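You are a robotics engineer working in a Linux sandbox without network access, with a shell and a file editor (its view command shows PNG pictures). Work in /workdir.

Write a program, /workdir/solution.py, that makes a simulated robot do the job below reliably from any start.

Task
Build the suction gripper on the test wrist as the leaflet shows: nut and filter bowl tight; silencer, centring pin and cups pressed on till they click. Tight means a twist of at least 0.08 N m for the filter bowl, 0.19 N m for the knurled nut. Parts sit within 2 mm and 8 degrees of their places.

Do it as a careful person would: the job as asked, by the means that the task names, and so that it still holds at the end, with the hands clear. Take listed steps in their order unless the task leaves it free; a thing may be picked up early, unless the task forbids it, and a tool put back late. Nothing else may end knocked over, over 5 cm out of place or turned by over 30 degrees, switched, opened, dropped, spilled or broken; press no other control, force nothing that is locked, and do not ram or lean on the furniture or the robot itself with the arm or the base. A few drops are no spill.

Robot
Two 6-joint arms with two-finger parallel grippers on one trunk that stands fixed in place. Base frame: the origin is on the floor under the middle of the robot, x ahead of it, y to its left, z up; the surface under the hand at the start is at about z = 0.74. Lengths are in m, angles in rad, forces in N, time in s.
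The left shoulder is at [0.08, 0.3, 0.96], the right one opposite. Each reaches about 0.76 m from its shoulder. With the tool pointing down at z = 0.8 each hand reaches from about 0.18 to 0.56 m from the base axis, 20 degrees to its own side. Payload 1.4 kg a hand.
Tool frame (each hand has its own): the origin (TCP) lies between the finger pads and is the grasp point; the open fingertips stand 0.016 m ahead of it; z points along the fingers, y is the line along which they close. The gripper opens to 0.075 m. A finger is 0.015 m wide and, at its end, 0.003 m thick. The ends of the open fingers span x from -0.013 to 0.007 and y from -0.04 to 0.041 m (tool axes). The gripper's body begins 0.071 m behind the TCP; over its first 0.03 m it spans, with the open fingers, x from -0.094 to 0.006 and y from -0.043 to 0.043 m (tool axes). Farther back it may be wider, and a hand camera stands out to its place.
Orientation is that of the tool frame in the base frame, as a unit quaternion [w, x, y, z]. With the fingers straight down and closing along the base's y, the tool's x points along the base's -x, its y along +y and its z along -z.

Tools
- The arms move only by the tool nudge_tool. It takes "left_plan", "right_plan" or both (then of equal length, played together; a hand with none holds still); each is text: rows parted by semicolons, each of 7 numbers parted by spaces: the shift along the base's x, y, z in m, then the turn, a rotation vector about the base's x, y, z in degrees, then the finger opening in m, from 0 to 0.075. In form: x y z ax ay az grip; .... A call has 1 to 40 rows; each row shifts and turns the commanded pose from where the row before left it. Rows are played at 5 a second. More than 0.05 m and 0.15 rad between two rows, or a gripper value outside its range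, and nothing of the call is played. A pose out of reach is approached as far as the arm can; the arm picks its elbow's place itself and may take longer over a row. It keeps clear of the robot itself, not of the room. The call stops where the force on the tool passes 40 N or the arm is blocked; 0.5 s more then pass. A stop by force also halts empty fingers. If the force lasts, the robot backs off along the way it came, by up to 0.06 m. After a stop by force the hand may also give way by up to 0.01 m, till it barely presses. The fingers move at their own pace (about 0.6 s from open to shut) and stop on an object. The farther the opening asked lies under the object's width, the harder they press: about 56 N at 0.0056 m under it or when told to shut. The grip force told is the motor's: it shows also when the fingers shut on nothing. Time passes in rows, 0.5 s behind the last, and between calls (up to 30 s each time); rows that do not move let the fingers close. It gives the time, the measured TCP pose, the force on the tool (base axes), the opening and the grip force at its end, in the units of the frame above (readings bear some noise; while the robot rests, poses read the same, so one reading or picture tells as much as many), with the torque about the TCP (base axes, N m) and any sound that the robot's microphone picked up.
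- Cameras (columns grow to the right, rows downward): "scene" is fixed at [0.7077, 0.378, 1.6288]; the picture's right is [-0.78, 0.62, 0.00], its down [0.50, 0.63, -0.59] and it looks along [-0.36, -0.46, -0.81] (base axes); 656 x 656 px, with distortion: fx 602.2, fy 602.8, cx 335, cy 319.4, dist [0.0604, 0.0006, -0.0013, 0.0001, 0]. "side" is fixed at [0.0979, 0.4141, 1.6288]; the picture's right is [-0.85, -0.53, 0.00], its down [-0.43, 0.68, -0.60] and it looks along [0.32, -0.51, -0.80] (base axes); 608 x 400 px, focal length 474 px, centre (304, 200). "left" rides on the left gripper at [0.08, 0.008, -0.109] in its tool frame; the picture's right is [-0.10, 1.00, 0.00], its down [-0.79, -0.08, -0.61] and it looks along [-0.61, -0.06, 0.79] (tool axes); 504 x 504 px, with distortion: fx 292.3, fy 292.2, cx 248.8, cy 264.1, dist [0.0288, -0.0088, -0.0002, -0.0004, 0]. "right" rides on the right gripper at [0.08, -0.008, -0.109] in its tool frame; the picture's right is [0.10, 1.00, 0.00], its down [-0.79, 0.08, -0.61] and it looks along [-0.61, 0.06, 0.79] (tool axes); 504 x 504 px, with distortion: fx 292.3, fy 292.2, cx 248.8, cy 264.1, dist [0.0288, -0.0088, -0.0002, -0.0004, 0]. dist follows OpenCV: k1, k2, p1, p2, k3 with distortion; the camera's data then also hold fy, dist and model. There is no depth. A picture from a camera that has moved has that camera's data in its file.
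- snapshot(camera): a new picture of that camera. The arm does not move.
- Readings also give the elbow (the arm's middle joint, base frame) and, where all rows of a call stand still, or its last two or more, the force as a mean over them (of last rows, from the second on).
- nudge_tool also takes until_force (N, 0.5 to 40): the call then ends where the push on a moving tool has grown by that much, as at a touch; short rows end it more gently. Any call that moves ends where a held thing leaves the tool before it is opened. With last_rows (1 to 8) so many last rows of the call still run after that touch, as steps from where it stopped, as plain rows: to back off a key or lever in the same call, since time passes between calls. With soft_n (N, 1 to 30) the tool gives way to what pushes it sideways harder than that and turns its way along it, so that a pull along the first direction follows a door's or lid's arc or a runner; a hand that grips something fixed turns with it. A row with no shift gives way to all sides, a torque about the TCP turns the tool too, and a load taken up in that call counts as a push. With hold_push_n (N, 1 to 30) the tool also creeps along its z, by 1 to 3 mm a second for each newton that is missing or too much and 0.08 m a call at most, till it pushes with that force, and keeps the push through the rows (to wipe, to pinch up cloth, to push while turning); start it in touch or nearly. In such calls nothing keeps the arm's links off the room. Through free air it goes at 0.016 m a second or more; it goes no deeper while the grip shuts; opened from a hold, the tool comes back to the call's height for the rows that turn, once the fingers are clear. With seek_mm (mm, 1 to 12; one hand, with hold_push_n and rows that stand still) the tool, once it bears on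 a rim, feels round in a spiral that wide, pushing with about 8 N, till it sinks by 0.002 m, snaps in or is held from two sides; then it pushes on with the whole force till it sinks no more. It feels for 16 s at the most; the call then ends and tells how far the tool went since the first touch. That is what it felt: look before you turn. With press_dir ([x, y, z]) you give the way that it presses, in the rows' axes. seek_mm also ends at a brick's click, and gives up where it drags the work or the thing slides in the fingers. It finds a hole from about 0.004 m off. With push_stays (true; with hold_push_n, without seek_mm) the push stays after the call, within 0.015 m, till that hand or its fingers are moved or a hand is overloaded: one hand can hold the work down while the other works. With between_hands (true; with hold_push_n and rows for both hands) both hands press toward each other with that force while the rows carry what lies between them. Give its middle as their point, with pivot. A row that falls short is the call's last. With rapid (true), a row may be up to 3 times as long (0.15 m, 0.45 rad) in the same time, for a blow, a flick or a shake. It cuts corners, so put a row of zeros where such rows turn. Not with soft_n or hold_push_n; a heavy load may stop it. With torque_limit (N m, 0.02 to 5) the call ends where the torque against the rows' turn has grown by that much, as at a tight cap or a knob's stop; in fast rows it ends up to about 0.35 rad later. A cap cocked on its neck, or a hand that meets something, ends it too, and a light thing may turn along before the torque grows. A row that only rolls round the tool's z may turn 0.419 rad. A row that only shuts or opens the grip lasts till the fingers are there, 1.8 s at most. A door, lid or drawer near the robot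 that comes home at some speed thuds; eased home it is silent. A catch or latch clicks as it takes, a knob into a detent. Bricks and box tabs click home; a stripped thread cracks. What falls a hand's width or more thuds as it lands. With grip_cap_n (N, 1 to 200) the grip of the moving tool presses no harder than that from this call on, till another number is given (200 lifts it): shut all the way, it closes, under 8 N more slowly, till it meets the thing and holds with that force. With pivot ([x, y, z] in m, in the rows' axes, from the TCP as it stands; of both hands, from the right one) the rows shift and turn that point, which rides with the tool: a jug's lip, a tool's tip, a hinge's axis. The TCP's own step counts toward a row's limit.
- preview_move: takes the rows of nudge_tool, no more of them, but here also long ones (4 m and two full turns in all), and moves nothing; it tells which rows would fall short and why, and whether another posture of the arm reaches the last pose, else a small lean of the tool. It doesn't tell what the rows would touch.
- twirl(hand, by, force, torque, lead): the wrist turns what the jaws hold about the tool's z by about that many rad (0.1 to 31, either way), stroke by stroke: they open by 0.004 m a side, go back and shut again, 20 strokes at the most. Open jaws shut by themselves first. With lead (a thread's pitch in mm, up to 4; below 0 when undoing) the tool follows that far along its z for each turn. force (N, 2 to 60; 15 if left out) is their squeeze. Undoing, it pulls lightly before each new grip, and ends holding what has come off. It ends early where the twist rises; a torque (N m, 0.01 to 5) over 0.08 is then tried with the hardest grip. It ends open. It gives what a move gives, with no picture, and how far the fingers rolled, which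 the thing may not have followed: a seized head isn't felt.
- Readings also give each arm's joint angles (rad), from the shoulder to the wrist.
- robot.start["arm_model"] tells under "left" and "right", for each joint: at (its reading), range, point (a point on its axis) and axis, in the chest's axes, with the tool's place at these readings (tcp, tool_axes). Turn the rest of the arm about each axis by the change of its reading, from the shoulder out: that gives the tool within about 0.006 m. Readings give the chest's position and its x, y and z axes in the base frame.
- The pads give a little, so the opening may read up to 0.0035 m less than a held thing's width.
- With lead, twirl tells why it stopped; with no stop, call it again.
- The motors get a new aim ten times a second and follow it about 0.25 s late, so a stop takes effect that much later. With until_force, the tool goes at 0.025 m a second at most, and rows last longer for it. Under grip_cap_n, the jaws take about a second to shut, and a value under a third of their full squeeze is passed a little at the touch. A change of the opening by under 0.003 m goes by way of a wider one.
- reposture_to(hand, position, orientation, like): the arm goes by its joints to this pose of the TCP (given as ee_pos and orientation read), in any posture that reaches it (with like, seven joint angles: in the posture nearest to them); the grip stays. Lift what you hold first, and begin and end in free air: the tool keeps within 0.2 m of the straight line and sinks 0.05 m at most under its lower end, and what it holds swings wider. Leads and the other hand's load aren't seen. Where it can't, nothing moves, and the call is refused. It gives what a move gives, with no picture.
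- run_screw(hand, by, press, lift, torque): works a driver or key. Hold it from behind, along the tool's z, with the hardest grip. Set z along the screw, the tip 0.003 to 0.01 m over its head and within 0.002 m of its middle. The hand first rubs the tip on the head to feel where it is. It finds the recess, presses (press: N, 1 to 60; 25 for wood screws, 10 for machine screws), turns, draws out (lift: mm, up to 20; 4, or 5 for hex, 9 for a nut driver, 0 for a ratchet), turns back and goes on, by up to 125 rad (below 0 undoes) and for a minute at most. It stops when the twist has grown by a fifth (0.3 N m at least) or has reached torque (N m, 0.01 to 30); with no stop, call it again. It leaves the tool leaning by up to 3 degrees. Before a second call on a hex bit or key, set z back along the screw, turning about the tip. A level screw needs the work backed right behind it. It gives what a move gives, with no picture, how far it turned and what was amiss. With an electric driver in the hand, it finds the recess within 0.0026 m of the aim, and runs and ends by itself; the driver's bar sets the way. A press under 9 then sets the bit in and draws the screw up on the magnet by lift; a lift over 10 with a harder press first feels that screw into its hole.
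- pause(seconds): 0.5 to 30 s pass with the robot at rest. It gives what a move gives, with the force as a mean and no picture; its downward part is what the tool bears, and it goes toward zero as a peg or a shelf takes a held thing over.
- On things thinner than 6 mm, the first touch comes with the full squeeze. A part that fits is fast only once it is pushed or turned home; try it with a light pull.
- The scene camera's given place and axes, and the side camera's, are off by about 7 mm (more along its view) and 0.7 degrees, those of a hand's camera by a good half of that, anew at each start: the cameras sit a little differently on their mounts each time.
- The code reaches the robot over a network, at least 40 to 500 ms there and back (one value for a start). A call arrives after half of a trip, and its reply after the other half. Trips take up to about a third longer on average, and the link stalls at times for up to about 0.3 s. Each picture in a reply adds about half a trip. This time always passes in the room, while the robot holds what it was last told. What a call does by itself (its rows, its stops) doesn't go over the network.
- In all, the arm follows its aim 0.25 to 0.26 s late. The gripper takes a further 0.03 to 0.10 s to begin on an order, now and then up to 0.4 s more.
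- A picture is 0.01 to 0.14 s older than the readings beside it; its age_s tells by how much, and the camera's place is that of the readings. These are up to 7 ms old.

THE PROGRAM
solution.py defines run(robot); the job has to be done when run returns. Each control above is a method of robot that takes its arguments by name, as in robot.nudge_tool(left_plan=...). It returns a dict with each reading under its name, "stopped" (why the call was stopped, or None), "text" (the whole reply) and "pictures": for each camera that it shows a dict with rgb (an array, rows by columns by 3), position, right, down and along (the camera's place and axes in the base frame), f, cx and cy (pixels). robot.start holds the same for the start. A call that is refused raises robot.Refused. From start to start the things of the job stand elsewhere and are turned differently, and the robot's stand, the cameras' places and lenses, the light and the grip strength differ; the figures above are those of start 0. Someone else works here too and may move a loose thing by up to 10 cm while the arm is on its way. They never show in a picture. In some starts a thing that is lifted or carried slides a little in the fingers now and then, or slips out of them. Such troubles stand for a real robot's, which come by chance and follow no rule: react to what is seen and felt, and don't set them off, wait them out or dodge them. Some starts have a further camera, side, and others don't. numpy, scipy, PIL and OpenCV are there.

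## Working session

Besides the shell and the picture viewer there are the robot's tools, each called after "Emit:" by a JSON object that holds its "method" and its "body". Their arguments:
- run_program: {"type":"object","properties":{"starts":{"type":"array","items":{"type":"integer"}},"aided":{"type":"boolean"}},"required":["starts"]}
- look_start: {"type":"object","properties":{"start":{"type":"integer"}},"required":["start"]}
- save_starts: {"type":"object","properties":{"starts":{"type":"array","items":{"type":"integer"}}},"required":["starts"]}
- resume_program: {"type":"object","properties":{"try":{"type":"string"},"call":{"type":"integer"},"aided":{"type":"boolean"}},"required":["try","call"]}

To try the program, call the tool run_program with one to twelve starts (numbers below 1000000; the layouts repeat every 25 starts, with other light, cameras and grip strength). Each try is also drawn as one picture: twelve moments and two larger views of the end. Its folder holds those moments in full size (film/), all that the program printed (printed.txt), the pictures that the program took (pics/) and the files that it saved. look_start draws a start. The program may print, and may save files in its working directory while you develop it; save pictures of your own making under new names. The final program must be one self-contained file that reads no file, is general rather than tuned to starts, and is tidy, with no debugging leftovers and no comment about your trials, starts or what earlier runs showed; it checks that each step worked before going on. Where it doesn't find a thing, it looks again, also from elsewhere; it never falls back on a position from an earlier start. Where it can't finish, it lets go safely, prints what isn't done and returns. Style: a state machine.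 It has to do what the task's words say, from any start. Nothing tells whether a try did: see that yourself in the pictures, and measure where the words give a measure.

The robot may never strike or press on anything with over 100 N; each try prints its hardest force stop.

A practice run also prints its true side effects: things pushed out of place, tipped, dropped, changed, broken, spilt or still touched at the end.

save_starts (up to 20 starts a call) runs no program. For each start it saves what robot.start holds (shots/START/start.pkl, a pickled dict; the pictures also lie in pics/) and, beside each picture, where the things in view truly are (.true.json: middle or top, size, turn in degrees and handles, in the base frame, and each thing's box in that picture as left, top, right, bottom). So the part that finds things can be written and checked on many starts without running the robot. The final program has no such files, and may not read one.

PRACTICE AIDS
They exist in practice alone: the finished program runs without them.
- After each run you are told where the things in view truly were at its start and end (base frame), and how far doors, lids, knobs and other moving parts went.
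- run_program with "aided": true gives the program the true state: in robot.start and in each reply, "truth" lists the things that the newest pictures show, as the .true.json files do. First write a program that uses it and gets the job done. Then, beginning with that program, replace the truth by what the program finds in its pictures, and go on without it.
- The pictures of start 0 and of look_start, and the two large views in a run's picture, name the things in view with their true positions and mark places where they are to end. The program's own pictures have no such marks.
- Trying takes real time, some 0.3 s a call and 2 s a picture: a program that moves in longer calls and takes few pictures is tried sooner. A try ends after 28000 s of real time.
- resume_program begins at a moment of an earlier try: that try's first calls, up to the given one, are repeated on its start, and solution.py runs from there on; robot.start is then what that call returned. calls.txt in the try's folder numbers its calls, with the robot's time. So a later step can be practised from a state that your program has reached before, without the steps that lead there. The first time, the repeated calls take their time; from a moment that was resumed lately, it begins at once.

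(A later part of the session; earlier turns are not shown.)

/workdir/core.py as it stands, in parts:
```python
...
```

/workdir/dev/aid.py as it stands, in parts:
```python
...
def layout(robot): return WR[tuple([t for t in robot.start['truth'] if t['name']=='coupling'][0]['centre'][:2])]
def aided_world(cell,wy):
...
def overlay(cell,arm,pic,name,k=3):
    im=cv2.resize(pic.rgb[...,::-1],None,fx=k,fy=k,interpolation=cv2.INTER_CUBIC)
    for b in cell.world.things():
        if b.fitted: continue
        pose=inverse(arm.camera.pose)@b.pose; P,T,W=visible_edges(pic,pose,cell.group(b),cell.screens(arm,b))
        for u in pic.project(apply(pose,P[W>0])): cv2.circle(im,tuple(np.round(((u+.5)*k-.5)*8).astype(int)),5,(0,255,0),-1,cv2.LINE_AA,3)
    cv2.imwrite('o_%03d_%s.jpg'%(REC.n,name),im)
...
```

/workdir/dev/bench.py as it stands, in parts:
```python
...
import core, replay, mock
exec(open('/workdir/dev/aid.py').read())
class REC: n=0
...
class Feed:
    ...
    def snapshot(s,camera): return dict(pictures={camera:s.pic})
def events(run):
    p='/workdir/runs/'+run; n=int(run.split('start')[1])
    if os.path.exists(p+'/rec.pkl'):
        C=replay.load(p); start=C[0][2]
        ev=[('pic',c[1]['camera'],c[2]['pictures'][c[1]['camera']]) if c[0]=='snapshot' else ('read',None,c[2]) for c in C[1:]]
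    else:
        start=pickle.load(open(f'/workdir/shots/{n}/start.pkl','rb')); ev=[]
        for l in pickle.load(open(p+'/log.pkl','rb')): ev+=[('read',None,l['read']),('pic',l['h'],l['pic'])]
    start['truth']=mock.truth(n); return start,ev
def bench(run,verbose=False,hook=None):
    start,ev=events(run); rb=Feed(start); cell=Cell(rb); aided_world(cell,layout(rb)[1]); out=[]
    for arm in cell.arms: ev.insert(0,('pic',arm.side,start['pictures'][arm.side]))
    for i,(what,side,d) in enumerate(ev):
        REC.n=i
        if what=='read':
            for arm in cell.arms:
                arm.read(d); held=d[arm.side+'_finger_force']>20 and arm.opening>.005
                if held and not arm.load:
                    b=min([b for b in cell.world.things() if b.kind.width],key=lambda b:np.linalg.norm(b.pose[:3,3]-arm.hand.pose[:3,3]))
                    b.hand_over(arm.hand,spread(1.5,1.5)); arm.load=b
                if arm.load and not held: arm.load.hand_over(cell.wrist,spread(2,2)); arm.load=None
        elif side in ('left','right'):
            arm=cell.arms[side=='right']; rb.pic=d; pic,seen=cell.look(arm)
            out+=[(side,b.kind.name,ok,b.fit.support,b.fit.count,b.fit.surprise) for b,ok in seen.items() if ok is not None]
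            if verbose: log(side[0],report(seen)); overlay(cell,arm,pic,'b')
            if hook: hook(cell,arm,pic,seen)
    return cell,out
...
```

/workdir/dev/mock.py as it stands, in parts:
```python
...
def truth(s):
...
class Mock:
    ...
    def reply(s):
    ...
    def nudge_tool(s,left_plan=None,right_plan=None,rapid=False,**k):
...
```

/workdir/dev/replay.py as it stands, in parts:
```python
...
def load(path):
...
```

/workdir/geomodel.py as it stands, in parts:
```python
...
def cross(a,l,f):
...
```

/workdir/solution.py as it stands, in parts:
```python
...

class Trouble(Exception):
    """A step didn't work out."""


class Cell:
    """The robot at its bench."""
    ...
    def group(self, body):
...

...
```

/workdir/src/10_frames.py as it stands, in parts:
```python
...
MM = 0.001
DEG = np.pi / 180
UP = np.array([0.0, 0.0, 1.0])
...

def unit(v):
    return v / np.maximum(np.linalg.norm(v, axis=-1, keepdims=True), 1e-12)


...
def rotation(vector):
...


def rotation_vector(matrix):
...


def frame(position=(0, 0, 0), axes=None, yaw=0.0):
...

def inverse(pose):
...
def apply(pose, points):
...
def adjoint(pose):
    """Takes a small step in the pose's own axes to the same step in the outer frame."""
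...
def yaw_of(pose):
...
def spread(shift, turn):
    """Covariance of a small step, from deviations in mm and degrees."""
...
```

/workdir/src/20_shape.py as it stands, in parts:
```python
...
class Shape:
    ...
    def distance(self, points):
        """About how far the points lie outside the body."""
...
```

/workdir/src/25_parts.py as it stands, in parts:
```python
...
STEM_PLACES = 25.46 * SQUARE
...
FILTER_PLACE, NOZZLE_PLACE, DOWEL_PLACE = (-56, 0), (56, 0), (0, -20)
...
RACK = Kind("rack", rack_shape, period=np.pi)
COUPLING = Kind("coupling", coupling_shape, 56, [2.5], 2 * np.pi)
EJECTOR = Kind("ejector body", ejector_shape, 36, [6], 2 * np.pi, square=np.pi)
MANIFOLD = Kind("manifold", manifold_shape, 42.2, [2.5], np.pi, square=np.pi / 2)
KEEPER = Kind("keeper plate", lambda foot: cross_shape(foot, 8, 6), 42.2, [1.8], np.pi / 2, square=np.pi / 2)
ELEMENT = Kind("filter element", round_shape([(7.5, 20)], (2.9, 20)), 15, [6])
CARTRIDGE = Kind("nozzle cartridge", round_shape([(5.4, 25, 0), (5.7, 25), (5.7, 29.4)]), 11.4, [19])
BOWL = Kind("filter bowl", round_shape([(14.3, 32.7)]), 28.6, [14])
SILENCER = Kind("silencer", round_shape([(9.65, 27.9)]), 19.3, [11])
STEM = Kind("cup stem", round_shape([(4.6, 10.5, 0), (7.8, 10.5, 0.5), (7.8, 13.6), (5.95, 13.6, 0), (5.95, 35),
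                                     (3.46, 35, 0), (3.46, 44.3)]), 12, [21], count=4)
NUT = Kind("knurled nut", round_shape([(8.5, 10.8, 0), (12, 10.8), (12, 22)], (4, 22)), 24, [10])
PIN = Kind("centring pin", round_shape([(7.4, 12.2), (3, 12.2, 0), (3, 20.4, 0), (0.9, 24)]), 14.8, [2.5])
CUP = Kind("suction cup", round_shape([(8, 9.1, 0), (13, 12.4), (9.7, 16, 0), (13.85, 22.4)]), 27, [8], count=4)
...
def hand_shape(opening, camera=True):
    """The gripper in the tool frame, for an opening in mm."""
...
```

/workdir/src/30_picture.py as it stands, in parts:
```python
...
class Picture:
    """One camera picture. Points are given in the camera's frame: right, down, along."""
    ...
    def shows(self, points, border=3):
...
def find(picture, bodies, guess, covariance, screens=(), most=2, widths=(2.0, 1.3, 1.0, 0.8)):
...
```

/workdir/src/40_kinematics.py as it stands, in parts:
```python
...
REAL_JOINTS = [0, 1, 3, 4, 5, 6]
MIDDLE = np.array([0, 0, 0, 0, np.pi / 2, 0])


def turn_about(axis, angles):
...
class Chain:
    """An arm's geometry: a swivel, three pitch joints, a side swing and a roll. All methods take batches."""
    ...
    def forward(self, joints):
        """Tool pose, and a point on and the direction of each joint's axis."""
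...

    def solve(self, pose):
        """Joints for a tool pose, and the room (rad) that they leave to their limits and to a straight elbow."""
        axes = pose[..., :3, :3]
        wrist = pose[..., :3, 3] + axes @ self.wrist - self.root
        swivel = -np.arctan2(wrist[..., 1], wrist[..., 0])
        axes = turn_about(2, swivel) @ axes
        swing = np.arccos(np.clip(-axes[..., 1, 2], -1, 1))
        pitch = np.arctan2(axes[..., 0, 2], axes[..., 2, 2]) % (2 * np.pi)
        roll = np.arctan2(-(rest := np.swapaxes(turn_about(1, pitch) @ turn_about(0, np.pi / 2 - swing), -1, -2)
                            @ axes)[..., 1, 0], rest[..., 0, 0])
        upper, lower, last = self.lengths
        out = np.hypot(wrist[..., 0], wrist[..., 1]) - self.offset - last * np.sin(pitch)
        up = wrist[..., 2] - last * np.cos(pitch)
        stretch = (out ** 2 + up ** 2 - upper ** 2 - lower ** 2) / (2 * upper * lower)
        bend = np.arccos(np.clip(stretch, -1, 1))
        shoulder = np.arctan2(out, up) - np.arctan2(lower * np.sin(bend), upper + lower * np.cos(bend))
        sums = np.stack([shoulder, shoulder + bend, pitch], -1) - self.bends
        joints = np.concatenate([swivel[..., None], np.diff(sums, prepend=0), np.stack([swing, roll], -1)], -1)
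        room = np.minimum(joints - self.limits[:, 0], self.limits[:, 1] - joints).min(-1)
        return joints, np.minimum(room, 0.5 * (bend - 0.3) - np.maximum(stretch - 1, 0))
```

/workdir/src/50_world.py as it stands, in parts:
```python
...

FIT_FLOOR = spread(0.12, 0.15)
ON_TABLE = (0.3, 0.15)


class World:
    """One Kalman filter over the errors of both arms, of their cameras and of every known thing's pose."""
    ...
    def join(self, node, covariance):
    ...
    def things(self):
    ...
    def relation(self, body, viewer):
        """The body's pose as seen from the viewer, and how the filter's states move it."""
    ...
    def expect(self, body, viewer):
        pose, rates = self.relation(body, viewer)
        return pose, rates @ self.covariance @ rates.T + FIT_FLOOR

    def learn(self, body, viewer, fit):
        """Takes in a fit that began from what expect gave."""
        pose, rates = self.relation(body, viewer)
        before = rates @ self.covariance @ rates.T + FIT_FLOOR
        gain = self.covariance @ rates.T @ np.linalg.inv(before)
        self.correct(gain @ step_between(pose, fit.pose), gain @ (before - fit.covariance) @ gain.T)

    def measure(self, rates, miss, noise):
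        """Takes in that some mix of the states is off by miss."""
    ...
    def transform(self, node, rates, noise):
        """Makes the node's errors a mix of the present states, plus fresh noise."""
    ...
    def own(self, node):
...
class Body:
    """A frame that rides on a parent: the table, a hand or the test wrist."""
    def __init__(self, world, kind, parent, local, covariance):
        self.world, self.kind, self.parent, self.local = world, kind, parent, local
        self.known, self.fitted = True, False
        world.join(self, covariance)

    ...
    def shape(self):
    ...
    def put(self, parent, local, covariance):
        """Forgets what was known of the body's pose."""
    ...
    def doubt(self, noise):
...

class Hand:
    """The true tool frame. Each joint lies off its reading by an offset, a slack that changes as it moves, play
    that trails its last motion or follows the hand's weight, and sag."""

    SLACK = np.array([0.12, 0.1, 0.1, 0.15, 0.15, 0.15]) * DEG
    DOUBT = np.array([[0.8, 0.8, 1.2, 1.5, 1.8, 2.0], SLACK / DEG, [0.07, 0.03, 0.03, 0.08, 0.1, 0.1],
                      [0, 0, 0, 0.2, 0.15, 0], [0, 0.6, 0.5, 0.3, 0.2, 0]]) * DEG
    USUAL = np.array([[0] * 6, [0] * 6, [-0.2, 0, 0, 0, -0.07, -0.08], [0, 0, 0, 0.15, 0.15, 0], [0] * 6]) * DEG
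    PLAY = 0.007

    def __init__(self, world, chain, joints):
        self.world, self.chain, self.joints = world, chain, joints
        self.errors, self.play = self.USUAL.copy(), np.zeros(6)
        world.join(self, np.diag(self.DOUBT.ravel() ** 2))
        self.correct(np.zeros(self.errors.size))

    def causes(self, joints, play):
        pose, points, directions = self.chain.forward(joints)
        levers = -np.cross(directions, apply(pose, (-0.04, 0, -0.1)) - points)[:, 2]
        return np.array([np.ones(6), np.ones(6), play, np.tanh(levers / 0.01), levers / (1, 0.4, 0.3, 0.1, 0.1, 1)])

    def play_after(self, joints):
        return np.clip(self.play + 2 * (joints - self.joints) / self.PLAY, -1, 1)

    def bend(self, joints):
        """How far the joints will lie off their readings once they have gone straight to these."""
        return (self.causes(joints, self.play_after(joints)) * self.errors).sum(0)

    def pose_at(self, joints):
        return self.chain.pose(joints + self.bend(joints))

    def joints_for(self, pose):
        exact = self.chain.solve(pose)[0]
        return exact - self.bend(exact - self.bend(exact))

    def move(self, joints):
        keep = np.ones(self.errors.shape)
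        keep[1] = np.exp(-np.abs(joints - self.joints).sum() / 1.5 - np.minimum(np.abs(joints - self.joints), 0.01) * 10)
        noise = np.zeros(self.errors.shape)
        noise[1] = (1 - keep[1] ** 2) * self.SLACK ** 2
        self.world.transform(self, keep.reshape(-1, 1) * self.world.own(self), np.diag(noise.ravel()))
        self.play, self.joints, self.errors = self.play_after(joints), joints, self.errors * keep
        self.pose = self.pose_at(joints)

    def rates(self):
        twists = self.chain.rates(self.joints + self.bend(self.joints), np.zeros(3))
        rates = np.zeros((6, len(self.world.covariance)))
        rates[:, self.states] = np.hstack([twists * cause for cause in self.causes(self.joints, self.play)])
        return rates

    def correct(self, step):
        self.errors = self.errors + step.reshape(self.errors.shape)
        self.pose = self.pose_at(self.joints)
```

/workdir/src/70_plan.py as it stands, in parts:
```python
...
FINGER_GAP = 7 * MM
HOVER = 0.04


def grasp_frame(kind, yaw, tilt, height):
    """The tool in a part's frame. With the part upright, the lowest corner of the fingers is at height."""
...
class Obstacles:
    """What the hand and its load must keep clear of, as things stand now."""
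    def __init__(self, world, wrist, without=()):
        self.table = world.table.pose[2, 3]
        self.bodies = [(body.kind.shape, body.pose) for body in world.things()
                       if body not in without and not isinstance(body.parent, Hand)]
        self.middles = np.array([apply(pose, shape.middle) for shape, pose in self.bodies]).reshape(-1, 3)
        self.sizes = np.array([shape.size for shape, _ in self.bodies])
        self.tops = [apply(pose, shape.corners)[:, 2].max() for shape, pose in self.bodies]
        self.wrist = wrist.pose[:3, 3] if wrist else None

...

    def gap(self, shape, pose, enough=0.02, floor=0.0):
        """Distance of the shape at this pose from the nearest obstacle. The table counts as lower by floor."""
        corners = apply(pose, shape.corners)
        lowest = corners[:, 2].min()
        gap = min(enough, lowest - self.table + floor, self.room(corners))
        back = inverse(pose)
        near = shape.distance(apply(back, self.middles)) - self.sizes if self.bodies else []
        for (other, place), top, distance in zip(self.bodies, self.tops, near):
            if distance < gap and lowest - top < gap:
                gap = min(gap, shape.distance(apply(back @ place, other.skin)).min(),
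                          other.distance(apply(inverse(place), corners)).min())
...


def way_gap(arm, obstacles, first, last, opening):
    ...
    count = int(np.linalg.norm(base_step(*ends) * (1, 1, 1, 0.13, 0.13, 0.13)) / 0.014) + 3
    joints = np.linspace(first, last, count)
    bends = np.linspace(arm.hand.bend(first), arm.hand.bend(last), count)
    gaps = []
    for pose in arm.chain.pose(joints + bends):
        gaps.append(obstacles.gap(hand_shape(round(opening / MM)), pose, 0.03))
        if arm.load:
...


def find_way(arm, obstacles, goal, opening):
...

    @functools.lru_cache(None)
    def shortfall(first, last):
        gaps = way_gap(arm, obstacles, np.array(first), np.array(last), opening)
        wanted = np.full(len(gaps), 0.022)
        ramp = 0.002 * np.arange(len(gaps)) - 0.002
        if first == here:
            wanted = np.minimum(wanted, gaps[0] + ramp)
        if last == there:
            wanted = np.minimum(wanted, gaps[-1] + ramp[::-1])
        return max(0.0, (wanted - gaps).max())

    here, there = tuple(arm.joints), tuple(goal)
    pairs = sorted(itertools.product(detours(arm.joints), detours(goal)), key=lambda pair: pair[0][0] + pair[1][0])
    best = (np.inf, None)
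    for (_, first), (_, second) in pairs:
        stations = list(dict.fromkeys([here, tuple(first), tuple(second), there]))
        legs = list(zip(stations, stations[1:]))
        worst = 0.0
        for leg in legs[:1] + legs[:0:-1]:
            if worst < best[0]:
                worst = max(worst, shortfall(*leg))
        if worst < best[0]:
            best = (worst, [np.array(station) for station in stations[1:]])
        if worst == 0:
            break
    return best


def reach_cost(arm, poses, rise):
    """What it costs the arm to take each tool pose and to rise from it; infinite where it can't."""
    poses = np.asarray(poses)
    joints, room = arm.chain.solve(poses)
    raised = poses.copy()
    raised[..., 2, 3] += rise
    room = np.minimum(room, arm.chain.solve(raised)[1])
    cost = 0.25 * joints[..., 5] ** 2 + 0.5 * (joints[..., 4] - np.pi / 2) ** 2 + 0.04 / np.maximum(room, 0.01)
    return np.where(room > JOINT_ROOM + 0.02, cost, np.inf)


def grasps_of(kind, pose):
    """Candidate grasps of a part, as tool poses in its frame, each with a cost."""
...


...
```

```bash
cd /workdir && python - <<'E'
s=open('src/40_kinematics.py').read()
s=s.replace('''    def solve(self, pose):
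        """Joints for a tool pose, and the room (rad) that they leave to their limits and to a straight elbow."""''','''    def solve(self, pose, offsets=0.0):
        """Joints, less offsets, for a tool pose, and the room (rad) left to their limits and to a straight elbow."""''')
s=s.replace('''np.stack([swing, roll], -1)], -1)
''','''np.stack([swing, roll], -1)], -1)
        joints = joints - offsets
''')
open('src/40_kinematics.py','w').write(s)

s=open('src/50_world.py').read()
s=s.replace('''FIT_FLOOR = spread(0.12, 0.15)
ON_TABLE = (0.3, 0.15)
''','''FIT_FLOOR = spread(0.12, 0.15)
SIZE_ERROR = 0.001
''')
s=s.replace('''        pose, rates = self.relation(body, viewer)
        return pose, rates @ self.covariance @ rates.T + FIT_FLOOR
''','''        """The body's pose in a camera, and the covariance with which a fit will scatter round it."""
        pose, rates = self.relation(body, viewer)
        middle = body.shape.middle
        ray = middle - inverse(pose)[:3, 3]
        depth = np.r_[ray * np.linalg.norm(ray) * SIZE_ERROR / body.shape.size, 0, 0, 0]
        return pose, rates @ self.covariance @ rates.T + FIT_FLOOR + np.outer(depth, depth)
''')
s=s.replace('''        before = rates @ self.covariance @ rates.T + FIT_FLOOR
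''','''        before = self.expect(body, viewer)[1]
''')
s=s.replace("self.known, self.fitted = True, False","self.known, self.seat = True, None")
a=s.index('class Hand:')
s=s[:a]+'''class Hand:
    """The true tool frame. The arm's stand is a little off, and each joint lies off its reading by an offset, a slack
    that changes as it moves, play that trails its last motion or follows the hand's weight, and sag."""

    SLACK = np.array([0.08, 0.08, 0.08, 0.07, 0.07, 0.08]) * DEG
    USUAL = np.array([[0, 0.35, 0.1, 0, 0, 0.5], [0] * 6, [-0.11, -0.02, -0.01, -0.07, -0.08, -0.09],
                      [0, 0, 0, 0.03, 0.16, 0], [0, 0.33, 0, 0.34, 0.6, 0]]) * DEG
    DOUBT = np.array([[0.8, 0.4, 0.6, 2.6, 2.1, 2.8], SLACK / DEG, [0.04, 0.03, 0.03, 0.04, 0.04, 0.05],
                      [0, 0, 0, 0.05, 0.05, 0], [0, 0.2, 0.15, 0.2, 0.25, 0]]) * DEG
    PLAY = 0.004

    def __init__(self, world, chain, joints):
        self.world, self.chain, self.joints = world, chain, TOOL_DOWN
        self.errors, self.play, self.shape = self.USUAL.copy(), np.zeros(6), None
        self.stand = Body(world, None, None, frame(chain.root, rotation((0, -0.85 * DEG, 0))),
                          spread((10, 2.5, 3), (0.2, 0.35, 0.01)))
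        world.join(self, np.diag(self.DOUBT.ravel() ** 2))
        self.correct(np.zeros(self.errors.size))
        tool = frame(self.pose[:3, 3])
        world.measure((adjoint(inverse(tool)) @ self.rates())[:3], chain.pose(TOOL_DOWN)[:3, 3] - tool[:3, 3],
                      np.eye(3) * (4 * MM) ** 2)
        self.move(joints)

    def causes(self, joints, play):
        pose, points, directions = self.chain.forward(joints)
        levers = -np.cross(directions, apply(pose, (-0.04, 0, -0.1)) - points)[:, 2]
        return np.array([np.ones(6), np.ones(6), play, np.tanh(levers / 0.01), levers / (1, 0.4, 0.3, 0.1, 0.1, 1)])

    def play_after(self, joints):
        return np.clip(self.play + 2 * (joints - self.joints) / self.PLAY, -1, 1)

    def bend(self, joints):
        """How far the joints will lie off their readings once they have gone straight to these."""
        return (self.causes(joints, self.play_after(joints)) * self.errors).sum(0)

    def poses_at(self, joints):
        """About where the tool is for each of many readings."""
        return self.askew @ self.chain.pose(joints + self.bent)

    def solve(self, poses):
        """About what readings belong to each of many tool poses, and the room that they leave."""
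        return self.chain.solve(inverse(self.askew) @ poses, self.bent)

    def joints_for(self, pose):
        exact = self.chain.solve(inverse(self.askew) @ pose)[0]
        return exact - self.bend(exact - self.bend(exact - self.bent))

    def move(self, joints):
        keep = np.ones(self.errors.shape)
        keep[1] = np.exp(-np.abs(joints - self.joints).sum() - 10 * np.minimum(np.abs(joints - self.joints), 0.01))
        noise = np.zeros(self.errors.shape)
        noise[1] = (1 - keep[1] ** 2) * self.SLACK ** 2
        self.world.transform(self, keep.reshape(-1, 1) * self.world.own(self), np.diag(noise.ravel()))
        self.play, self.joints, self.errors = self.play_after(joints), joints, self.errors * keep
        self.correct(np.zeros(self.errors.size))

    def strain(self, amount):
        """Forgets the slack: a load has bent the arm, or has let it go."""
        keep, noise = np.ones(self.errors.shape), np.zeros(self.errors.shape)
        keep[1], noise[1] = 0, (amount * self.SLACK) ** 2
        self.world.transform(self, keep.reshape(-1, 1) * self.world.own(self), np.diag(noise.ravel()))
        self.correct((self.errors * (keep - 1)).ravel())

    def rates(self):
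        twists = adjoint(self.askew) @ self.chain.rates(self.joints + self.bent, np.zeros(3))
        rates = self.stand.rates()
        rates[:, self.states] = np.hstack([twists * cause for cause in self.causes(self.joints, self.play)])
        return rates

    def correct(self, step):
        self.errors = self.errors + step.reshape(self.errors.shape)
        self.askew, self.bent = self.stand.pose @ frame(-self.chain.root), self.bend(self.joints)
        self.pose = self.poses_at(self.joints)
'''
open('src/50_world.py','w').write(s)
s=open('src/40_kinematics.py').read()
s=s.replace("MIDDLE = np.array([0, 0, 0, 0, np.pi / 2, 0])\n","MIDDLE = np.array([0, 0, 0, 0, np.pi / 2, 0])\nTOOL_DOWN = np.array([0, 0.46, 1.64, 1.04, np.pi / 2, 0])\n")
open('src/40_kinematics.py','w').write(s)
E
cat > src/60_arm.py <<'E'
# ---------------------------------------------------------------- driving an arm

WIDE_OPEN = 0.075
STIFFNESS = np.array([80.0, 80.0, 80.0, 10.0, 10.0, 10.0])
JOINT_JUMP = 0.004


def read_pose(reply, side):
    w, x, y, z = reply[side + "_orientation"]
    return frame(reply[side + "_ee_pos"], Rotation.from_quat([x, y, z, w]).as_matrix())


def base_step(pose, other):
    """Shift and turn from one pose to the other, in base axes."""
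    return np.r_[other[:3, 3] - pose[:3, 3], rotation_vector(other[:3, :3] @ pose[:3, :3].T)]


def eased(rows):
    even = np.arange(1, rows + 1) / rows
    return (1 - np.cos(np.pi * even)) * 0.35 + 0.3 * even


class Friction:
    """For each joint, the middle and half the width of the band within which its aim doesn't move it."""

    def __init__(self):
        self.band = np.c_[[0, -3, -3, 0, 0, 0], [7, 23, 14, 18, 13, 13]] * 0.001
        self.covariance = np.tile(np.diag([0.005, 0.004]) ** 2, (6, 1, 1))

    def lead(self, signs):
        return self.band[:, 0] + signs * self.band[:, 1]

    def drift(self, amount):
        self.covariance += amount * np.diag([0.003, 0.0015]) ** 2

    def learn(self, lags, signs):
        """Takes in the lags of the joints that have just come to rest in free air."""
        for joint in np.flatnonzero(signs * (np.abs(lags - self.lead(signs)) < 0.03)):
            rates, covariance = np.array([1, signs[joint]]), self.covariance[joint]
            gain = covariance @ rates / (rates @ covariance @ rates + 0.002 ** 2)
            self.band[joint] += gain * (lags[joint] - rates @ self.band[joint])
            covariance -= np.outer(gain, rates @ covariance)
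        self.band[:, 1] = np.maximum(self.band[:, 1], 0.002)


class Arm:
    """Plays joint paths. The aim runs ahead of each moving joint by what its friction takes."""

    def __init__(self, robot, world, side):
        self.robot, self.side, self.chain = robot, side, Chain(robot.start, side)
        tool = read_pose(robot.start, side)
        self.aim = self.chain.solve(tool)[0]
        self.hand = Hand(world, self.chain, self.aim)
        self.mount = inverse(tool) @ Picture(robot.start["pictures"][side]).pose
        self.camera = Body(world, None, self.hand, self.mount, spread((2, 2.2, 4.5), 0.25))
        self.friction = Friction()
        self.grip, self.load, self.touching, self.heard = WIDE_OPEN, None, False, ""
        self.read(robot.start)

    @property
    def joints(self):
        return self.hand.joints

    def read(self, reply):
        self.reply, self.opening = reply, reply[self.side + "_opening"]
        self.heard += " ".join(line for line in reply["text"].splitlines() if line.startswith("heard"))
        self.hand.shape = hand_shape(round(self.opening / MM, 1), camera=False)
        self.hand.move(self.chain.solve(read_pose(reply, self.side))[0])
        return reply

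    def picture(self):
        picture = Picture(self.robot.snapshot(camera=self.side)["pictures"][self.side])
        self.hand.move(self.chain.solve(picture.pose @ inverse(self.mount))[0])
        return picture

    def play(self, aims, grips=None, touching=False, **options):
        """Sends the aims as rows, in as many calls as it takes."""
        rows, last = [], self.aim
        for aim, grip in zip(aims, np.broadcast_to(self.grip if grips is None else grips, len(aims))):
            step = base_step(self.chain.pose(last), self.chain.pose(aim))
            parts = int(max(np.linalg.norm(step[:3]) / 0.048, np.linalg.norm(step[3:]) / 0.145)
                        / (3 if options.get("rapid") else 1)) + 1
            rows += [np.r_[step[:3] / parts, step[3:] / parts / DEG, grip]] * parts
            last, self.grip = aim, grip
        self.aim = last
        for first in range(0, len(rows), 40):
            plan = "; ".join(" ".join(f"{value:.7f}" for value in row) for row in rows[first:first + 40])
            if self.read(self.robot.nudge_tool(**{self.side + "_plan": plan}, **options))["stopped"]:
                self.aim = self.joints
                break
        if touching or self.touching:
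            self.hand.strain(3 if touching else 1)
        self.touching = touching
        return self.reply

    def leading(self, path):
        """The aims that make the joints follow a path of readings, and the way in which each last moves."""
        aims, last, signs = [], self.joints, np.zeros(6)
        rest = np.clip(self.aim - self.joints, self.friction.lead(-1), self.friction.lead(1))
        for joints in path:
            signs = np.where(np.abs(joints - last) < 2e-5, signs, np.sign(joints - last))
            aims.append(joints + np.where(signs, self.friction.lead(signs), rest))
            last = joints
        return np.array(aims), signs

    def follow(self, path, force=0.0, touching=False, **options):
        """Moves along a path. A downward force on the load grows evenly on the way."""
        start, (aims, signs) = self.joints, self.leading(path)
        if force:
            rates = self.chain.rates(self.joints, self.load.pose[:3, 3] if self.load else None)
            aims = aims - np.outer(np.linspace(0, force, len(aims) + 1)[1:], rates[2] / STIFFNESS)
        self.play(list(aims) + [aims[-1]], touching=touching or force > 0, **options)
        self.friction.drift(min(np.abs(self.joints - start).sum(), 1) + 0.05)
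        if not self.touching and not self.reply["stopped"]:
            ran = signs * (self.joints - np.vstack([start, path])[-7:][0]) > JOINT_JUMP
            self.friction.learn(self.aim - self.joints, signs * ran)

    def legs(self, stations, speed=1.0):
        """Rows of joints that pass the stations, slowing at each."""
        path, last = [], self.joints
        for station in stations:
            poses = self.chain.pose(np.linspace(last, station, 5))
            steps = np.array([base_step(a, b) for a, b in zip(poses, poses[1:])])
            length = max(np.linalg.norm(steps[:, :3], axis=1).sum() / 0.032,
                         np.linalg.norm(steps[:, 3:], axis=1).sum() / 0.1, np.abs(station - last).max() / 0.13)
            path += list(last + eased(int(length / speed) + 2)[:, None] * (station - last))
            last = station
        return path

    def line(self, pose, pace=0.012):
        """Rows of joints that take the tool straight to the pose."""
        start = self.hand.pose
        step = base_step(start, pose)
        shares = eased(int(max(np.linalg.norm(step[:3]) / pace, np.linalg.norm(step[3:]) / (5 * pace))) + 2)
        poses = np.array([frame(start[:3, 3] + s * step[:3], rotation(s * step[3:]) @ start[:3, :3]) for s in shares])
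        joints, room = self.hand.solve(poses)
        if room[-1] < 0.01:
            raise Trouble("a place is out of reach")
        return list(joints + shares[:, None] * (self.hand.joints_for(pose) - joints[-1]))

    def inch(self, step, rows=3, **options):
        """Moves some joints by a small step and leaves the others alone."""
        signs = np.sign(step)
        edge = self.joints + self.friction.lead(signs)
        edge = np.where(signs * (edge - self.aim) > 0, edge, self.aim)
        self.play([edge + step * min(k / rows, 1) for k in range(rows + 2)], **options)

    def miss(self, pose, point):
        """Shift of a point of the tool and turn that are still needed to reach the pose, in base axes."""
        return np.r_[apply(pose, point) - apply(self.hand.pose, point), base_step(self.hand.pose, pose)[3:]]

    def trim(self, pose, point, allowed, tries=4):
        """Brings a point of the tool to its place within the allowed errors, with as few joints as will do it."""
        for _ in range(tries):
            miss = self.miss(pose, point) / allowed
            if np.linalg.norm(miss) < 1:
                return True
            rates = self.chain.rates(self.joints, apply(self.hand.pose, point)) / allowed[:, None]
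            choices = []
            for used in list(itertools.product((0, 1), repeat=6))[1:]:
                step = np.linalg.lstsq(rates * used, miss, rcond=1e-6)[0] * used
                scatter = np.where(np.abs(step) < JOINT_JUMP, 0.6, 0.4) * JOINT_JUMP * used
                choices.append((((miss - rates @ step) ** 2).sum() + ((rates * scatter) ** 2).sum(), step))
            step = min(choices, key=lambda choice: choice[0])[1]
            self.inch(step - (self.hand.bend(self.joints + 2 * step) - self.hand.bent) * (step != 0))
        return np.linalg.norm(self.miss(pose, point) / allowed) < 1

    def relax(self, opening=None):
        """Takes all strain out of the arm, then moves the fingers."""
        aim = self.joints + self.friction.lead(0)
        self.play([self.aim + share * (aim - self.aim) for share in (0.5, 1, 1)])
        if opening is not None:
            self.set_grip(opening)

    def set_grip(self, opening, **options):
        self.play([self.aim], opening, touching=self.touching, **options)
E
python - <<'E'
s=open('/workdir/src/10_frames.py').read()
s=s.replace("def unit(v):",'class Trouble(Exception):\n    """A step didn\'t work out."""\n\n\ndef unit(v):')
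open('/workdir/src/10_frames.py','w').write(s)
E
cat > src/80_cell.py <<'E'
# ---------------------------------------------------------------- seeing

SEEN = 0.36


class Cell:
    """The robot at its bench, and what its hand cameras tell of the things on it."""

    def __init__(self, robot):
        self.robot, self.world = robot, World()
        self.arms = [Arm(robot, self.world, side) for side in ("left", "right")]
        self.wrist = None
        for arm in self.arms:
            self.see_fingers(arm, Picture(robot.start["pictures"][arm.side]))

    def screens(self, arm, without):
        view = inverse(arm.camera.pose)
        return [(body.shape, view @ body.pose) for body in self.world.things() + [other.hand for other in self.arms]
                if body is not without]

    def see_fingers(self, arm, picture):
        fit = find(picture, [(arm.hand.shape, np.eye(4))], *self.world.expect(arm.hand, arm.camera),
                   self.screens(arm, arm.hand), widths=(4, 2.5, 1.5, 1))
        if fit.support > 0.6:
            self.world.learn(arm.hand, arm.camera, fit)

    def see(self, arm, picture, body, slip=None):
        """Fits a known body in the picture: True if it is there, False if not, None if the picture can't tell.

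        slip is the covariance of a step that it may or may not have made.
        """
        guess, covariance = self.world.expect(body, arm.camera)
        if not picture.shows(apply(guess, body.shape.corners)).any():
            return None
        model, screens = [(body.shape, np.eye(4))], self.screens(arm, body)
        fit = find(picture, model, guess, covariance, screens)
        if slip is not None:
            other = find(picture, model, guess, covariance + slip, screens, most=3)
            if other.support > max(fit.support + 0.06, SEEN) and other.count > 0.7 * fit.count:
                body.doubt(slip)
                fit = other
        body.fit = fit
        if fit.count < 30:
            return None
        if fit.support < SEEN or fit.surprise > 30:
            return False
        self.world.learn(body, arm.camera, fit)
        return True

    def look(self, arm, part=None, slip=None, also=()):
        """Takes a picture and fits the landmarks in it, then the part. Tells of the part as see does."""
        picture = arm.picture()
        marks = [body for body in self.world.things() if body is not part and body.kind is not RACK
                 and (body.parent is self.world.table or body.kind.width > 0.03 and body.seat or body in also)]
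        self.seen = {body: self.see(arm, picture, body) for body in sorted(marks, key=lambda body: -body.shape.size)}
        if part:
            self.seen[part] = self.see(arm, picture, part, slip)
        self.last_picture = picture
        return self.seen.get(part)
E
python - <<'E'
s=open('/workdir/dev/bench.py').read()
s=s.replace("pic,seen=cell.look(arm)","cell.look(arm,arm.load,spread(2,3)); pic,seen=cell.last_picture,cell.seen").replace("ev+=[('read',None,l['read'])","ev+=[('read',None,dict(l['read'],text=''))")
s=s.replace("    for arm in cell.arms: ev.insert(0,","    for arm in cell.arms*(run<'012'): ev.insert(0,")
open('/workdir/dev/bench.py','w').write(s)
s=open('/workdir/dev/aid.py').read()
s=s.replace("        if b.fitted: continue\n","").replace("cell.group(b)","[(b.shape,np.eye(4))]")
open('/workdir/dev/aid.py','w').write(s)
E
export OMP_NUM_THREADS=1 OPENBLAS_NUM_THREADS=1; python dev/bench.py
```

```text
008_start0 | left n162 ok0.99 sup [0.54 0.65 0.76] sur [0.5 1.8] | right n195 ok0.98 sup [0.41 0.52 0.73] sur [1.  3.5] 19s
008_start1 | left n1 ok1.00 sup [0.93 0.93 0.93] sur [0.2 0.2] | right n98 ok1.00 sup [0.63 0.69 0.78] sur [0.5 2.1] 5s
009_start12 | left n152 ok0.96 sup [0.42 0.56 0.66] sur [0.8 3.5] | right n123 ok1.00 sup [0.5  0.6  0.71] sur [0.8 2.4] 14s
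009_start13 | left n92 ok0.90 sup [0.42 0.62 0.76] sur [0.7 2.3] | right n91 ok0.93 sup [0.41 0.58 0.74] sur [0.7 3.1] 10s
009_start23 | left n94 ok0.97 sup [0.42 0.55 0.65] sur [0.8 3. ] | right n158 ok0.99 sup [0.5  0.63 0.77] sur [0.8 2.5] 13s
012_start22 | left n186 ok0.98 sup [0.47 0.57 0.71] sur [0.4 3.5] | right n9 ok0.89 sup [0.37 0.45 0.59] sur [2.3 3.4] 12s
012_start7 | left n3 ok1.00 sup [0.71 0.8  0.8 ] sur [0.4 1.5] | right n160 ok1.00 sup [0.54 0.69 0.81] sur [0.5 3.8] 10s
centring pin [0.44 0.54 0.6  0.66]; coupling [0.51 0.54 0.59 0.66]; cup stem [0.37 0.47 0.54 0.6 ]; ejector body [0.46 0.55 0.65 0.73]; filter bowl [0.39 0.52 0.6  0.65]; filter element [0.55 0.68 0.73 0.8 ]; keeper plate [0.41 0.56 0.59 0.68]; knurled nut [0.03 0.59 0.69 0.74]; manifold [0.41 0.53 0.64 0.69]; nozzle cartridge [0.53 0.62 0.7  0.75]; silencer [0.6  0.65 0.76 0.81]; suction cup [0.43 0.54 0.62 0.67]; test wrist [0.46 0.51 0.57 0.62]; 
```

```bash
cd /workdir && python - <<'E'
s=open('src/70_plan.py').read()
s=s.replace('''    def gap(self, shape, pose, enough=0.02, floor=0.0):
        """Distance of the shape at this pose from the nearest obstacle. The table counts as lower by floor."""
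        corners = apply(pose, shape.corners)
        lowest = corners[:, 2].min()
        gap = min(enough, lowest - self.table + floor, self.room(corners))
''','''    def gap(self, shape, pose, enough=0.02, floor=0.0):
        """Distance of the shape at this pose from the nearest obstacle. For fingertips the table is lower by floor."""
        corners = apply(pose, shape.corners)
        lowest = corners[:, 2].min()
        gap = min(enough, (corners[:, 2] + floor * (shape.corners[:, 2] > -0.02)).min() - self.table, self.room(corners))
''')
s=s.replace('''    joints = np.linspace(first, last, count)
    bends = np.linspace(arm.hand.bend(first), arm.hand.bend(last), count)
    gaps = []
    for pose in arm.chain.pose(joints + bends):
''','''    gaps = []
    for pose in arm.hand.poses_at(np.linspace(first, last, count)):
''')
s=s.replace('''    joints, room = arm.chain.solve(poses)
''','''    joints, room = arm.hand.solve(poses)
''').replace("room = np.minimum(room, arm.chain.solve(raised)[1])","room = np.minimum(room, arm.hand.solve(raised)[1])")
s=s.replace('''+ 0.04 / np.maximum(room, 0.01)
''','''+ 0.04 / np.maximum(room, 0.01)
    cost = cost + 3 * np.maximum(np.abs(joints[..., 0]) - 0.9, 0)
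''')
a=s.index('def grasps_of')
s=s[:a]+'''@functools.lru_cache(None)
def grasps_of(kind):
    """Candidate grasps of a part, as tool poses in its frame, and their costs."""
    yaws = np.arange(0, 2 * np.pi - 0.1, kind.square or 15 * DEG)
    choices = list(itertools.product(yaws, range(0, 46, 5), enumerate(kind.heights)))
    return (np.array([grasp_frame(kind, yaw, tilt * DEG, height) for yaw, tilt, (_, height) in choices]),
            np.array([((tilt - 12) / 22) ** 2 + 0.3 * rank for _, tilt, (rank, _) in choices]))


def alike(kind, pose):
    """The poses that look the same as this one."""
    return np.array([pose @ frame(yaw=yaw) for yaw in np.arange(0, 2 * np.pi - 0.1, kind.period or 15 * DEG)])


def cramp(obstacles, kind, pose, gap, floor=0.012):
    """A cost for how near the hand, opened round a part, comes to other things; infinite if too near."""
    clear = obstacles.gap(hand_shape(round((kind.width + 2 * gap) / MM)), pose, 0.01, floor)
    return (0.01 - clear) * 150 if clear > 0.001 else np.inf


class Move:
    """One carry of a part: by which arm, with what grasp and to what pose."""

    def __init__(self, cost=np.inf, arm=None, grasp=None, goal=None):
        self.cost, self.arm, self.grasp, self.goal = cost, arm, grasp, goal


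def best_move(arms, obstacles, kind, start, goals, rise, extras=0.0, limit=np.inf):
    """The cheapest way to carry a part from start to one of the goals, each of which costs extras more."""
    grasps, costs = grasps_of(kind)
    totals = np.array([(costs + reach_cost(arm, start @ grasps, HOVER))[:, None] + extras
                       + reach_cost(arm, goals[None] @ grasps[:, None], rise) for arm in arms])
    taking = functools.lru_cache(None)(lambda g: cramp(obstacles, kind, start @ grasps[g], FINGER_GAP))
    best, checks = Move(limit), 0
    for index in np.argsort(totals, axis=None):
        a, g, k = np.unravel_index(index, totals.shape)
        if totals[a, g, k] >= best.cost or checks > 250:
            break
        cost = totals[a, g, k] + taking(g)
        if cost < best.cost:
            cost, checks = cost + cramp(obstacles, kind, goals[k] @ grasps[g], RELEASE_GAP), checks + 1
        if cost < best.cost:
            best = Move(cost, arms[a], grasps[g], goals[k])
    return best


def free_spots(obstacles, kind):
    """Places on the table with room for the part, and a cost for how crowded each is."""
    x, y = np.meshgrid(np.arange(-0.21, 0.03, 0.02), np.arange(-0.32, 0.33, 0.02))
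    spots = np.c_[x.ravel(), y.ravel(), 0 * x.ravel()] + np.r_[obstacles.wrist[:2], obstacles.table]
    clear = np.min([shape.distance(apply(inverse(pose), spots + UP * 0.005)) for shape, pose in obstacles.bodies], 0)
    clear -= kind.shape.radius
    return spots[clear > 0.012], 25 * np.maximum(0.045 - clear[clear > 0.012], 0)


def best_relay(arms, obstacles, kind, start, goals, rise, limit):
    """The cheapest way to set the part down elsewhere, counting in the move from there to one of the goals."""
    grasps, costs = grasps_of(kind)
    spots, crowding = free_spots(obstacles, kind)
    yaws = np.arange(0, kind.period - 0.1, 15 * DEG) if kind.period else [0.0]
    stops = np.array([frame(spot, yaw=yaw) for spot in spots for yaw in yaws])
    onward = np.full(len(stops), FAR_FROM_DONE)
    for arm in arms:
        placing = costs[:, None] + reach_cost(arm, goals[None] @ grasps[:, None], rise)
        for g, k in enumerate(placing.argmin(1)):
            if placing[g, k] < FAR_FROM_DONE:
                cost = placing[g, k] + cramp(obstacles, kind, goals[k] @ grasps[g], RELEASE_GAP)
                onward = np.minimum(onward, cost + reach_cost(arm, stops @ grasps[g], HOVER))
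    extras = onward + np.repeat(crowding, len(yaws)) + RELAY_COST
    keep = np.argsort(extras)[:500]
    keep = keep[onward[keep] < FAR_FROM_DONE]
    if not kind.period:
        turns = alike(kind, np.eye(4))[::2]
        stops, extras = (stops[keep, None] @ turns).reshape(-1, 4, 4), np.repeat(extras[keep], len(turns))
    else:
        turns = alike(kind, np.eye(4))
        stops, extras = (stops[keep, None] @ turns).reshape(-1, 4, 4), np.repeat(extras[keep], len(turns))
    return best_move(arms, obstacles, kind, start, stops, HOVER, extras, limit) if len(stops) else Move(limit)
'''
s=s.replace("HOVER = 0.04\n","RELEASE_GAP = 3 * MM\nHOVER = 0.04\nRELAY_COST, FAR_FROM_DONE = 0.3, 8.0\n")
s=s.replace("self.bodies = [(body.kind.shape, body.pose)","self.bodies = [(body.shape, body.pose)")
open('src/70_plan.py','w').write(s)
E
cat > src/75_seats.py <<'E'
# ---------------------------------------------------------------- the leaflet

STUD_TOP = 145


class Seat:
    """A part's place in the gripper. Heights are in mm over the foot of the test wrist: its own, and the gates, where
    its underside meets a pin or a hole's rim on the way down. base is the seat whose part tells where it lies."""

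    def __init__(self, kind, height, gates, base=None, at=(0, 0), click=False, torque=0.0):
        self.kind, self.height, self.gates = kind, height * MM, np.array(gates) * MM
        self.base, self.at, self.click, self.torque = base, np.r_[at, 0] * MM, click, torque
        self.part, self.done = None, False

    @property
    def local(self):
        base = self.base.part.local if self.base else np.eye(4)
        return frame(np.r_[apply(base, self.at)[:2], self.height], yaw=yaw_of(base))


def leaflet():
    """The seats in the order in which they are filled."""
    coupling = Seat(COUPLING, 55, [STUD_TOP, 62.7])
    ejector = Seat(EJECTOR, 67, [STUD_TOP, 74], coupling)
    element = Seat(ELEMENT, 94.5, [110.8], ejector, FILTER_PLACE)
    cartridge = Seat(CARTRIDGE, 73, [89], ejector, NOZZLE_PLACE)
    bowl = Seat(BOWL, 89, [114.5, 94.5], ejector, FILTER_PLACE, torque=0.08)
    silencer = Seat(SILENCER, 89, [102.4], cartridge, click=True)
    manifold = Seat(MANIFOLD, 89, [STUD_TOP, 96], ejector)
    stems = [Seat(STEM, 90.5, [101], manifold, place) for place in STEM_PLACES]
    keeper = Seat(KEEPER, 104, [STUD_TOP, 125.5], manifold)
    nut = Seat(NUT, 112, [STUD_TOP], torque=0.19)
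    cups = [Seat(CUP, 125.5, [134.8], stem, click=True) for stem in stems]
    pin = Seat(PIN, 135, [STUD_TOP], click=True)
    return [coupling, ejector, element, cartridge, bowl, silencer, manifold, *stems, keeper, nut, pin, *cups]
E
cat > dev/plan_all.py <<'E'
import sys; sys.path.insert(0,'/workdir/dev')
from bench import *
def one(n):
    start=pickle.load(open(f'/workdir/shots/{n}/start.pkl','rb')); start['truth']=mock.truth(n); rb=Feed(start); cell=Cell(rb); aided_world(cell,layout(rb)[1]); w=cell.world; s='%2d %.2f'%(n,cell.wrist.pose[1,3]); t=time.time()
    tilt=lambda m:'%s%d'%(m.arm.side[0],round(np.degrees(np.arccos(-m.grasp[2,2]))))
    for seat in leaflet():
        P=[b for b in w.things() if b.kind is seat.kind and not b.seat]
        part=P[0] if P else Body(w,seat.kind,w.table,frame(),spread(1,1)); goals=alike(seat.kind,cell.wrist.pose@seat.local); rise=seat.gates[0]-seat.height+.015; m=Move(goal=goals[0])
        if P:
            s+=' '+seat.kind.name.split()[-1][:3]+':'
            for k in range(3):
                ob=Obstacles(w,cell.wrist,[part]); m=best_move(cell.arms,ob,seat.kind,part.pose,goals,rise)
                r=best_relay(cell.arms,ob,seat.kind,part.pose,goals,rise,m.cost) if m.cost>2 else Move()
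                if r.arm: s+=tilt(r)+'>'; part.local=inverse(w.table.pose)@r.goal
                else: break
            s+=tilt(m)+('!%.0f'%m.cost if m.cost>2.5 else '') if m.arm else 'NONE'
        part.put(cell.wrist,inverse(cell.wrist.pose)@(m.goal if m.goal is not None else goals[0]),spread(1,1)); part.seat=seat; seat.part=part
    return s+' %ds'%(time.time()-t)
import multiprocessing as mp
for s in mp.Pool(2).imap(one,[int(a) for a in sys.argv[1:]] or range(25)): print(s,flush=True)
E
export OMP_NUM_THREADS=1 OPENBLAS_NUM_THREADS=1; timeout 560 python dev/plan_all.py
```

```text
 0 -0.10 cou:r20 bod:l15>r15 ele:r20 car:r25 bow:l30 sil:r15 man:r20 ste:r15 ste:r20 ste:r15 ste:r20 pla:r15 nut:l40 pin:r15 cup:r15 cup:r45!5 13s
 1 -0.30 cou:r20 bod:r20 ele:r10 car:r30 bow:r15 sil:r10 man:r10 ste:r20 ste:r10 ste:r35 pla:r15 nut:r30 pin:r10 cup:r15 cup:r15 8s
 2 -0.20 cou:r20 bod:NONE ele:r10 car:r15 bow:r15 sil:r15 man:r10 ste:r10 ste:r15 ste:r15 ste:r25 pla:l30>r15 nut:r20 pin:r15 cup:r15 cup:r15 3s
 3 -0.10 cou:l35>r20 bod:l15>r15 ele:r20 car:r15 bow:r20 sil:r15 man:l15>r15 ste:r15 ste:r25 ste:r15 ste:r20 pla:r20 nut:r15 pin:r15 cup:r15 cup:r45!3 8s
 4 0.09 cou:l20 bod:l15 ele:r20>l10 car:r25 bow:l15 sil:l30 man:l15 ste:l15 ste:r25 ste:r35 ste:r25>l15 pla:l15 nut:l15 pin:l20 cup:r40>l15 cup:l15 17s
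 5 -0.10 cou:r20 bod:l15>r20 ele:r15 car:r15 bow:r20 sil:r15 man:r15 ste:l30 ste:r15 ste:r25 ste:r20 pla:l15>r15 nut:r20 pin:r15 cup:r15 cup:r20 2s
 6 -0.10 cou:r20 bod:l5>r15 ele:r20 car:r15 bow:r15 sil:r15 man:l10>r15 ste:r15 ste:r20 ste:r20 ste:r35 pla:l30>r15 nut:r35!3 pin:r15 cup:r15 cup:r35!3 15s
 7 -0.06 cou:r20 bod:r35!3 ele:l45!3 car:r15 bow:r20 man:l10>r20 ste:r15 ste:r20 ste:r35 pla:l20>r20 nut:r20 pin:r15 cup:l25 cup:r15 cup:r25 8s
 8 -0.20 cou:r20 bod:l10>r20 ele:r20 car:r10 bow:r5 sil:r15 man:r15 ste:r15 ste:r15 ste:r15 ste:r15 pla:r15 nut:r15 pin:r10 cup:r15 cup:r10 2s
 9 -0.39 cou:r20 bod:r15 ele:r10 car:r15 bow:r15 sil:r15 man:r10 ste:r0 ste:r10 ste:r15 ste:NONE pla:r15 nut:r15 pin:r10 cup:r20 cup:NONE 16s
10 -0.30 cou:r20 bod:r10 ele:r10 car:r20 bow:r15 sil:r15 man:l20>r10 ste:r15 ste:r15 ste:r10 ste:r10 pla:r20 nut:r15 pin:r10 cup:r15 cup:r45!6 9s
11 -0.10 cou:l20>r20 bod:l10>r20 ele:r15 car:r15 bow:r25 sil:l35>r15 man:r15 ste:r20 ste:l40 ste:r15 ste:r20 pla:l15>r15 nut:r30 pin:r25 cup:r15 cup:r30 7s
12 -0.00 cou:l35!3 bod:r30 ele:r25 car:r20 bow:r30 sil:r15 man:l25 ste:r25 ste:r35!3 ste:r20 ste:r15 pla:l30>l25 nut:l25 pin:r25 cup:l30 cup:r30 14s
13 -0.00 cou:l25 bod:l35!3 ele:r30 car:l35!3 bow:r30 sil:l30 man:l25 ste:r20 ste:r15 ste:r20 ste:r30 pla:l25 nut:l25 pin:r35!3 cup:l30 cup:r15 11s
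14 -0.07 cou:r10>r20 bod:NONE ele:r20 car:r15 bow:r20 sil:l20>r15 man:l10>r20 ste:r15 ste:l30 ste:r30 ste:l40 pla:l10>r20 nut:l30 pin:r15 cup:r15 cup:r25 14s
15 -0.00 cou:l10>r25 bod:l35!3 ele:r25 car:r15 bow:l15 sil:r15 man:l30 ste:l35 ste:r30 ste:r20 ste:r20 pla:l30>l25 nut:l25 pin:r25 cup:l30 cup:r30 9s
16 0.10 cou:l20 bod:l15 ele:l10 car:l20 bow:l15 sil:r25 man:l15 ste:l40!3 ste:l20 ste:l20 ste:r45!3 pla:l15 nut:l15 pin:r10>l15 cup:l20 cup:l20 18s
17 -0.00 cou:l25 bod:r35!3 ele:l15 car:r15 bow:r30 sil:r15 man:r25 ste:r20 ste:r15 ste:r20 ste:r30 pla:l25 nut:l30 pin:r30 cup:l20 cup:r15 8s
18 0.06 cou:r10>l20 bod:l20 ele:r10>l15 car:r20 bow:r35 sil:l20 man:l20 ste:r25 ste:r40 ste:l5>l20 ste:r25>l20 pla:l20 nut:l20 pin:r30 cup:r30 cup:l35 36s
19 -0.30 cou:r20 bod:r15 ele:r15 car:r30 bow:r25 sil:r15 man:r10 ste:r15 ste:NONE ste:r30 ste:r15 pla:r15 nut:r15 pin:NONE cup:r15 cup:r35 18s
20 -0.00 cou:l15>l25 bod:r35!3 ele:l15 car:r15 bow:r30 sil:r15 man:l30 ste:r25 ste:r30 ste:l15 ste:l25 pla:l25 nut:r25 pin:r25 cup:r25 cup:r30 4s
21 -0.20 cou:r20 bod:r10 ele:r15 car:r20 bow:r25 sil:r15 man:r15 ste:r15 ste:r15 ste:r25 ste:r10 pla:r25 nut:r30 pin:r15 cup:r30 cup:r15 1s
22 -0.00 cou:l10>l25 bod:l10>r30 ele:l15 car:l30!3 bow:l25 sil:r20 man:l25 ste:l40!3 ste:r30 ste:r30 ste:r15 pla:l25 nut:l25 pin:r25 cup:r25 cup:r30 13s
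23 -0.00 cou:r25 bod:l10>r30 ele:r25 car:r20 bow:r40 sil:r25 man:l25 ste:l30 ste:l25 ste:r20 ste:r15 pla:NONE nut:r25 pin:r30 cup:r30 cup:r30 12s
24 -0.32 cou:r15>r20 bod:r10 ele:r15 car:r15 bow:r15 sil:r15 man:r10 ste:r30 ste:r10 ste:r30 ste:r10 pla:r30>r15 nut:r15 pin:r25!3 cup:r15 cup:r40!3 16s
```

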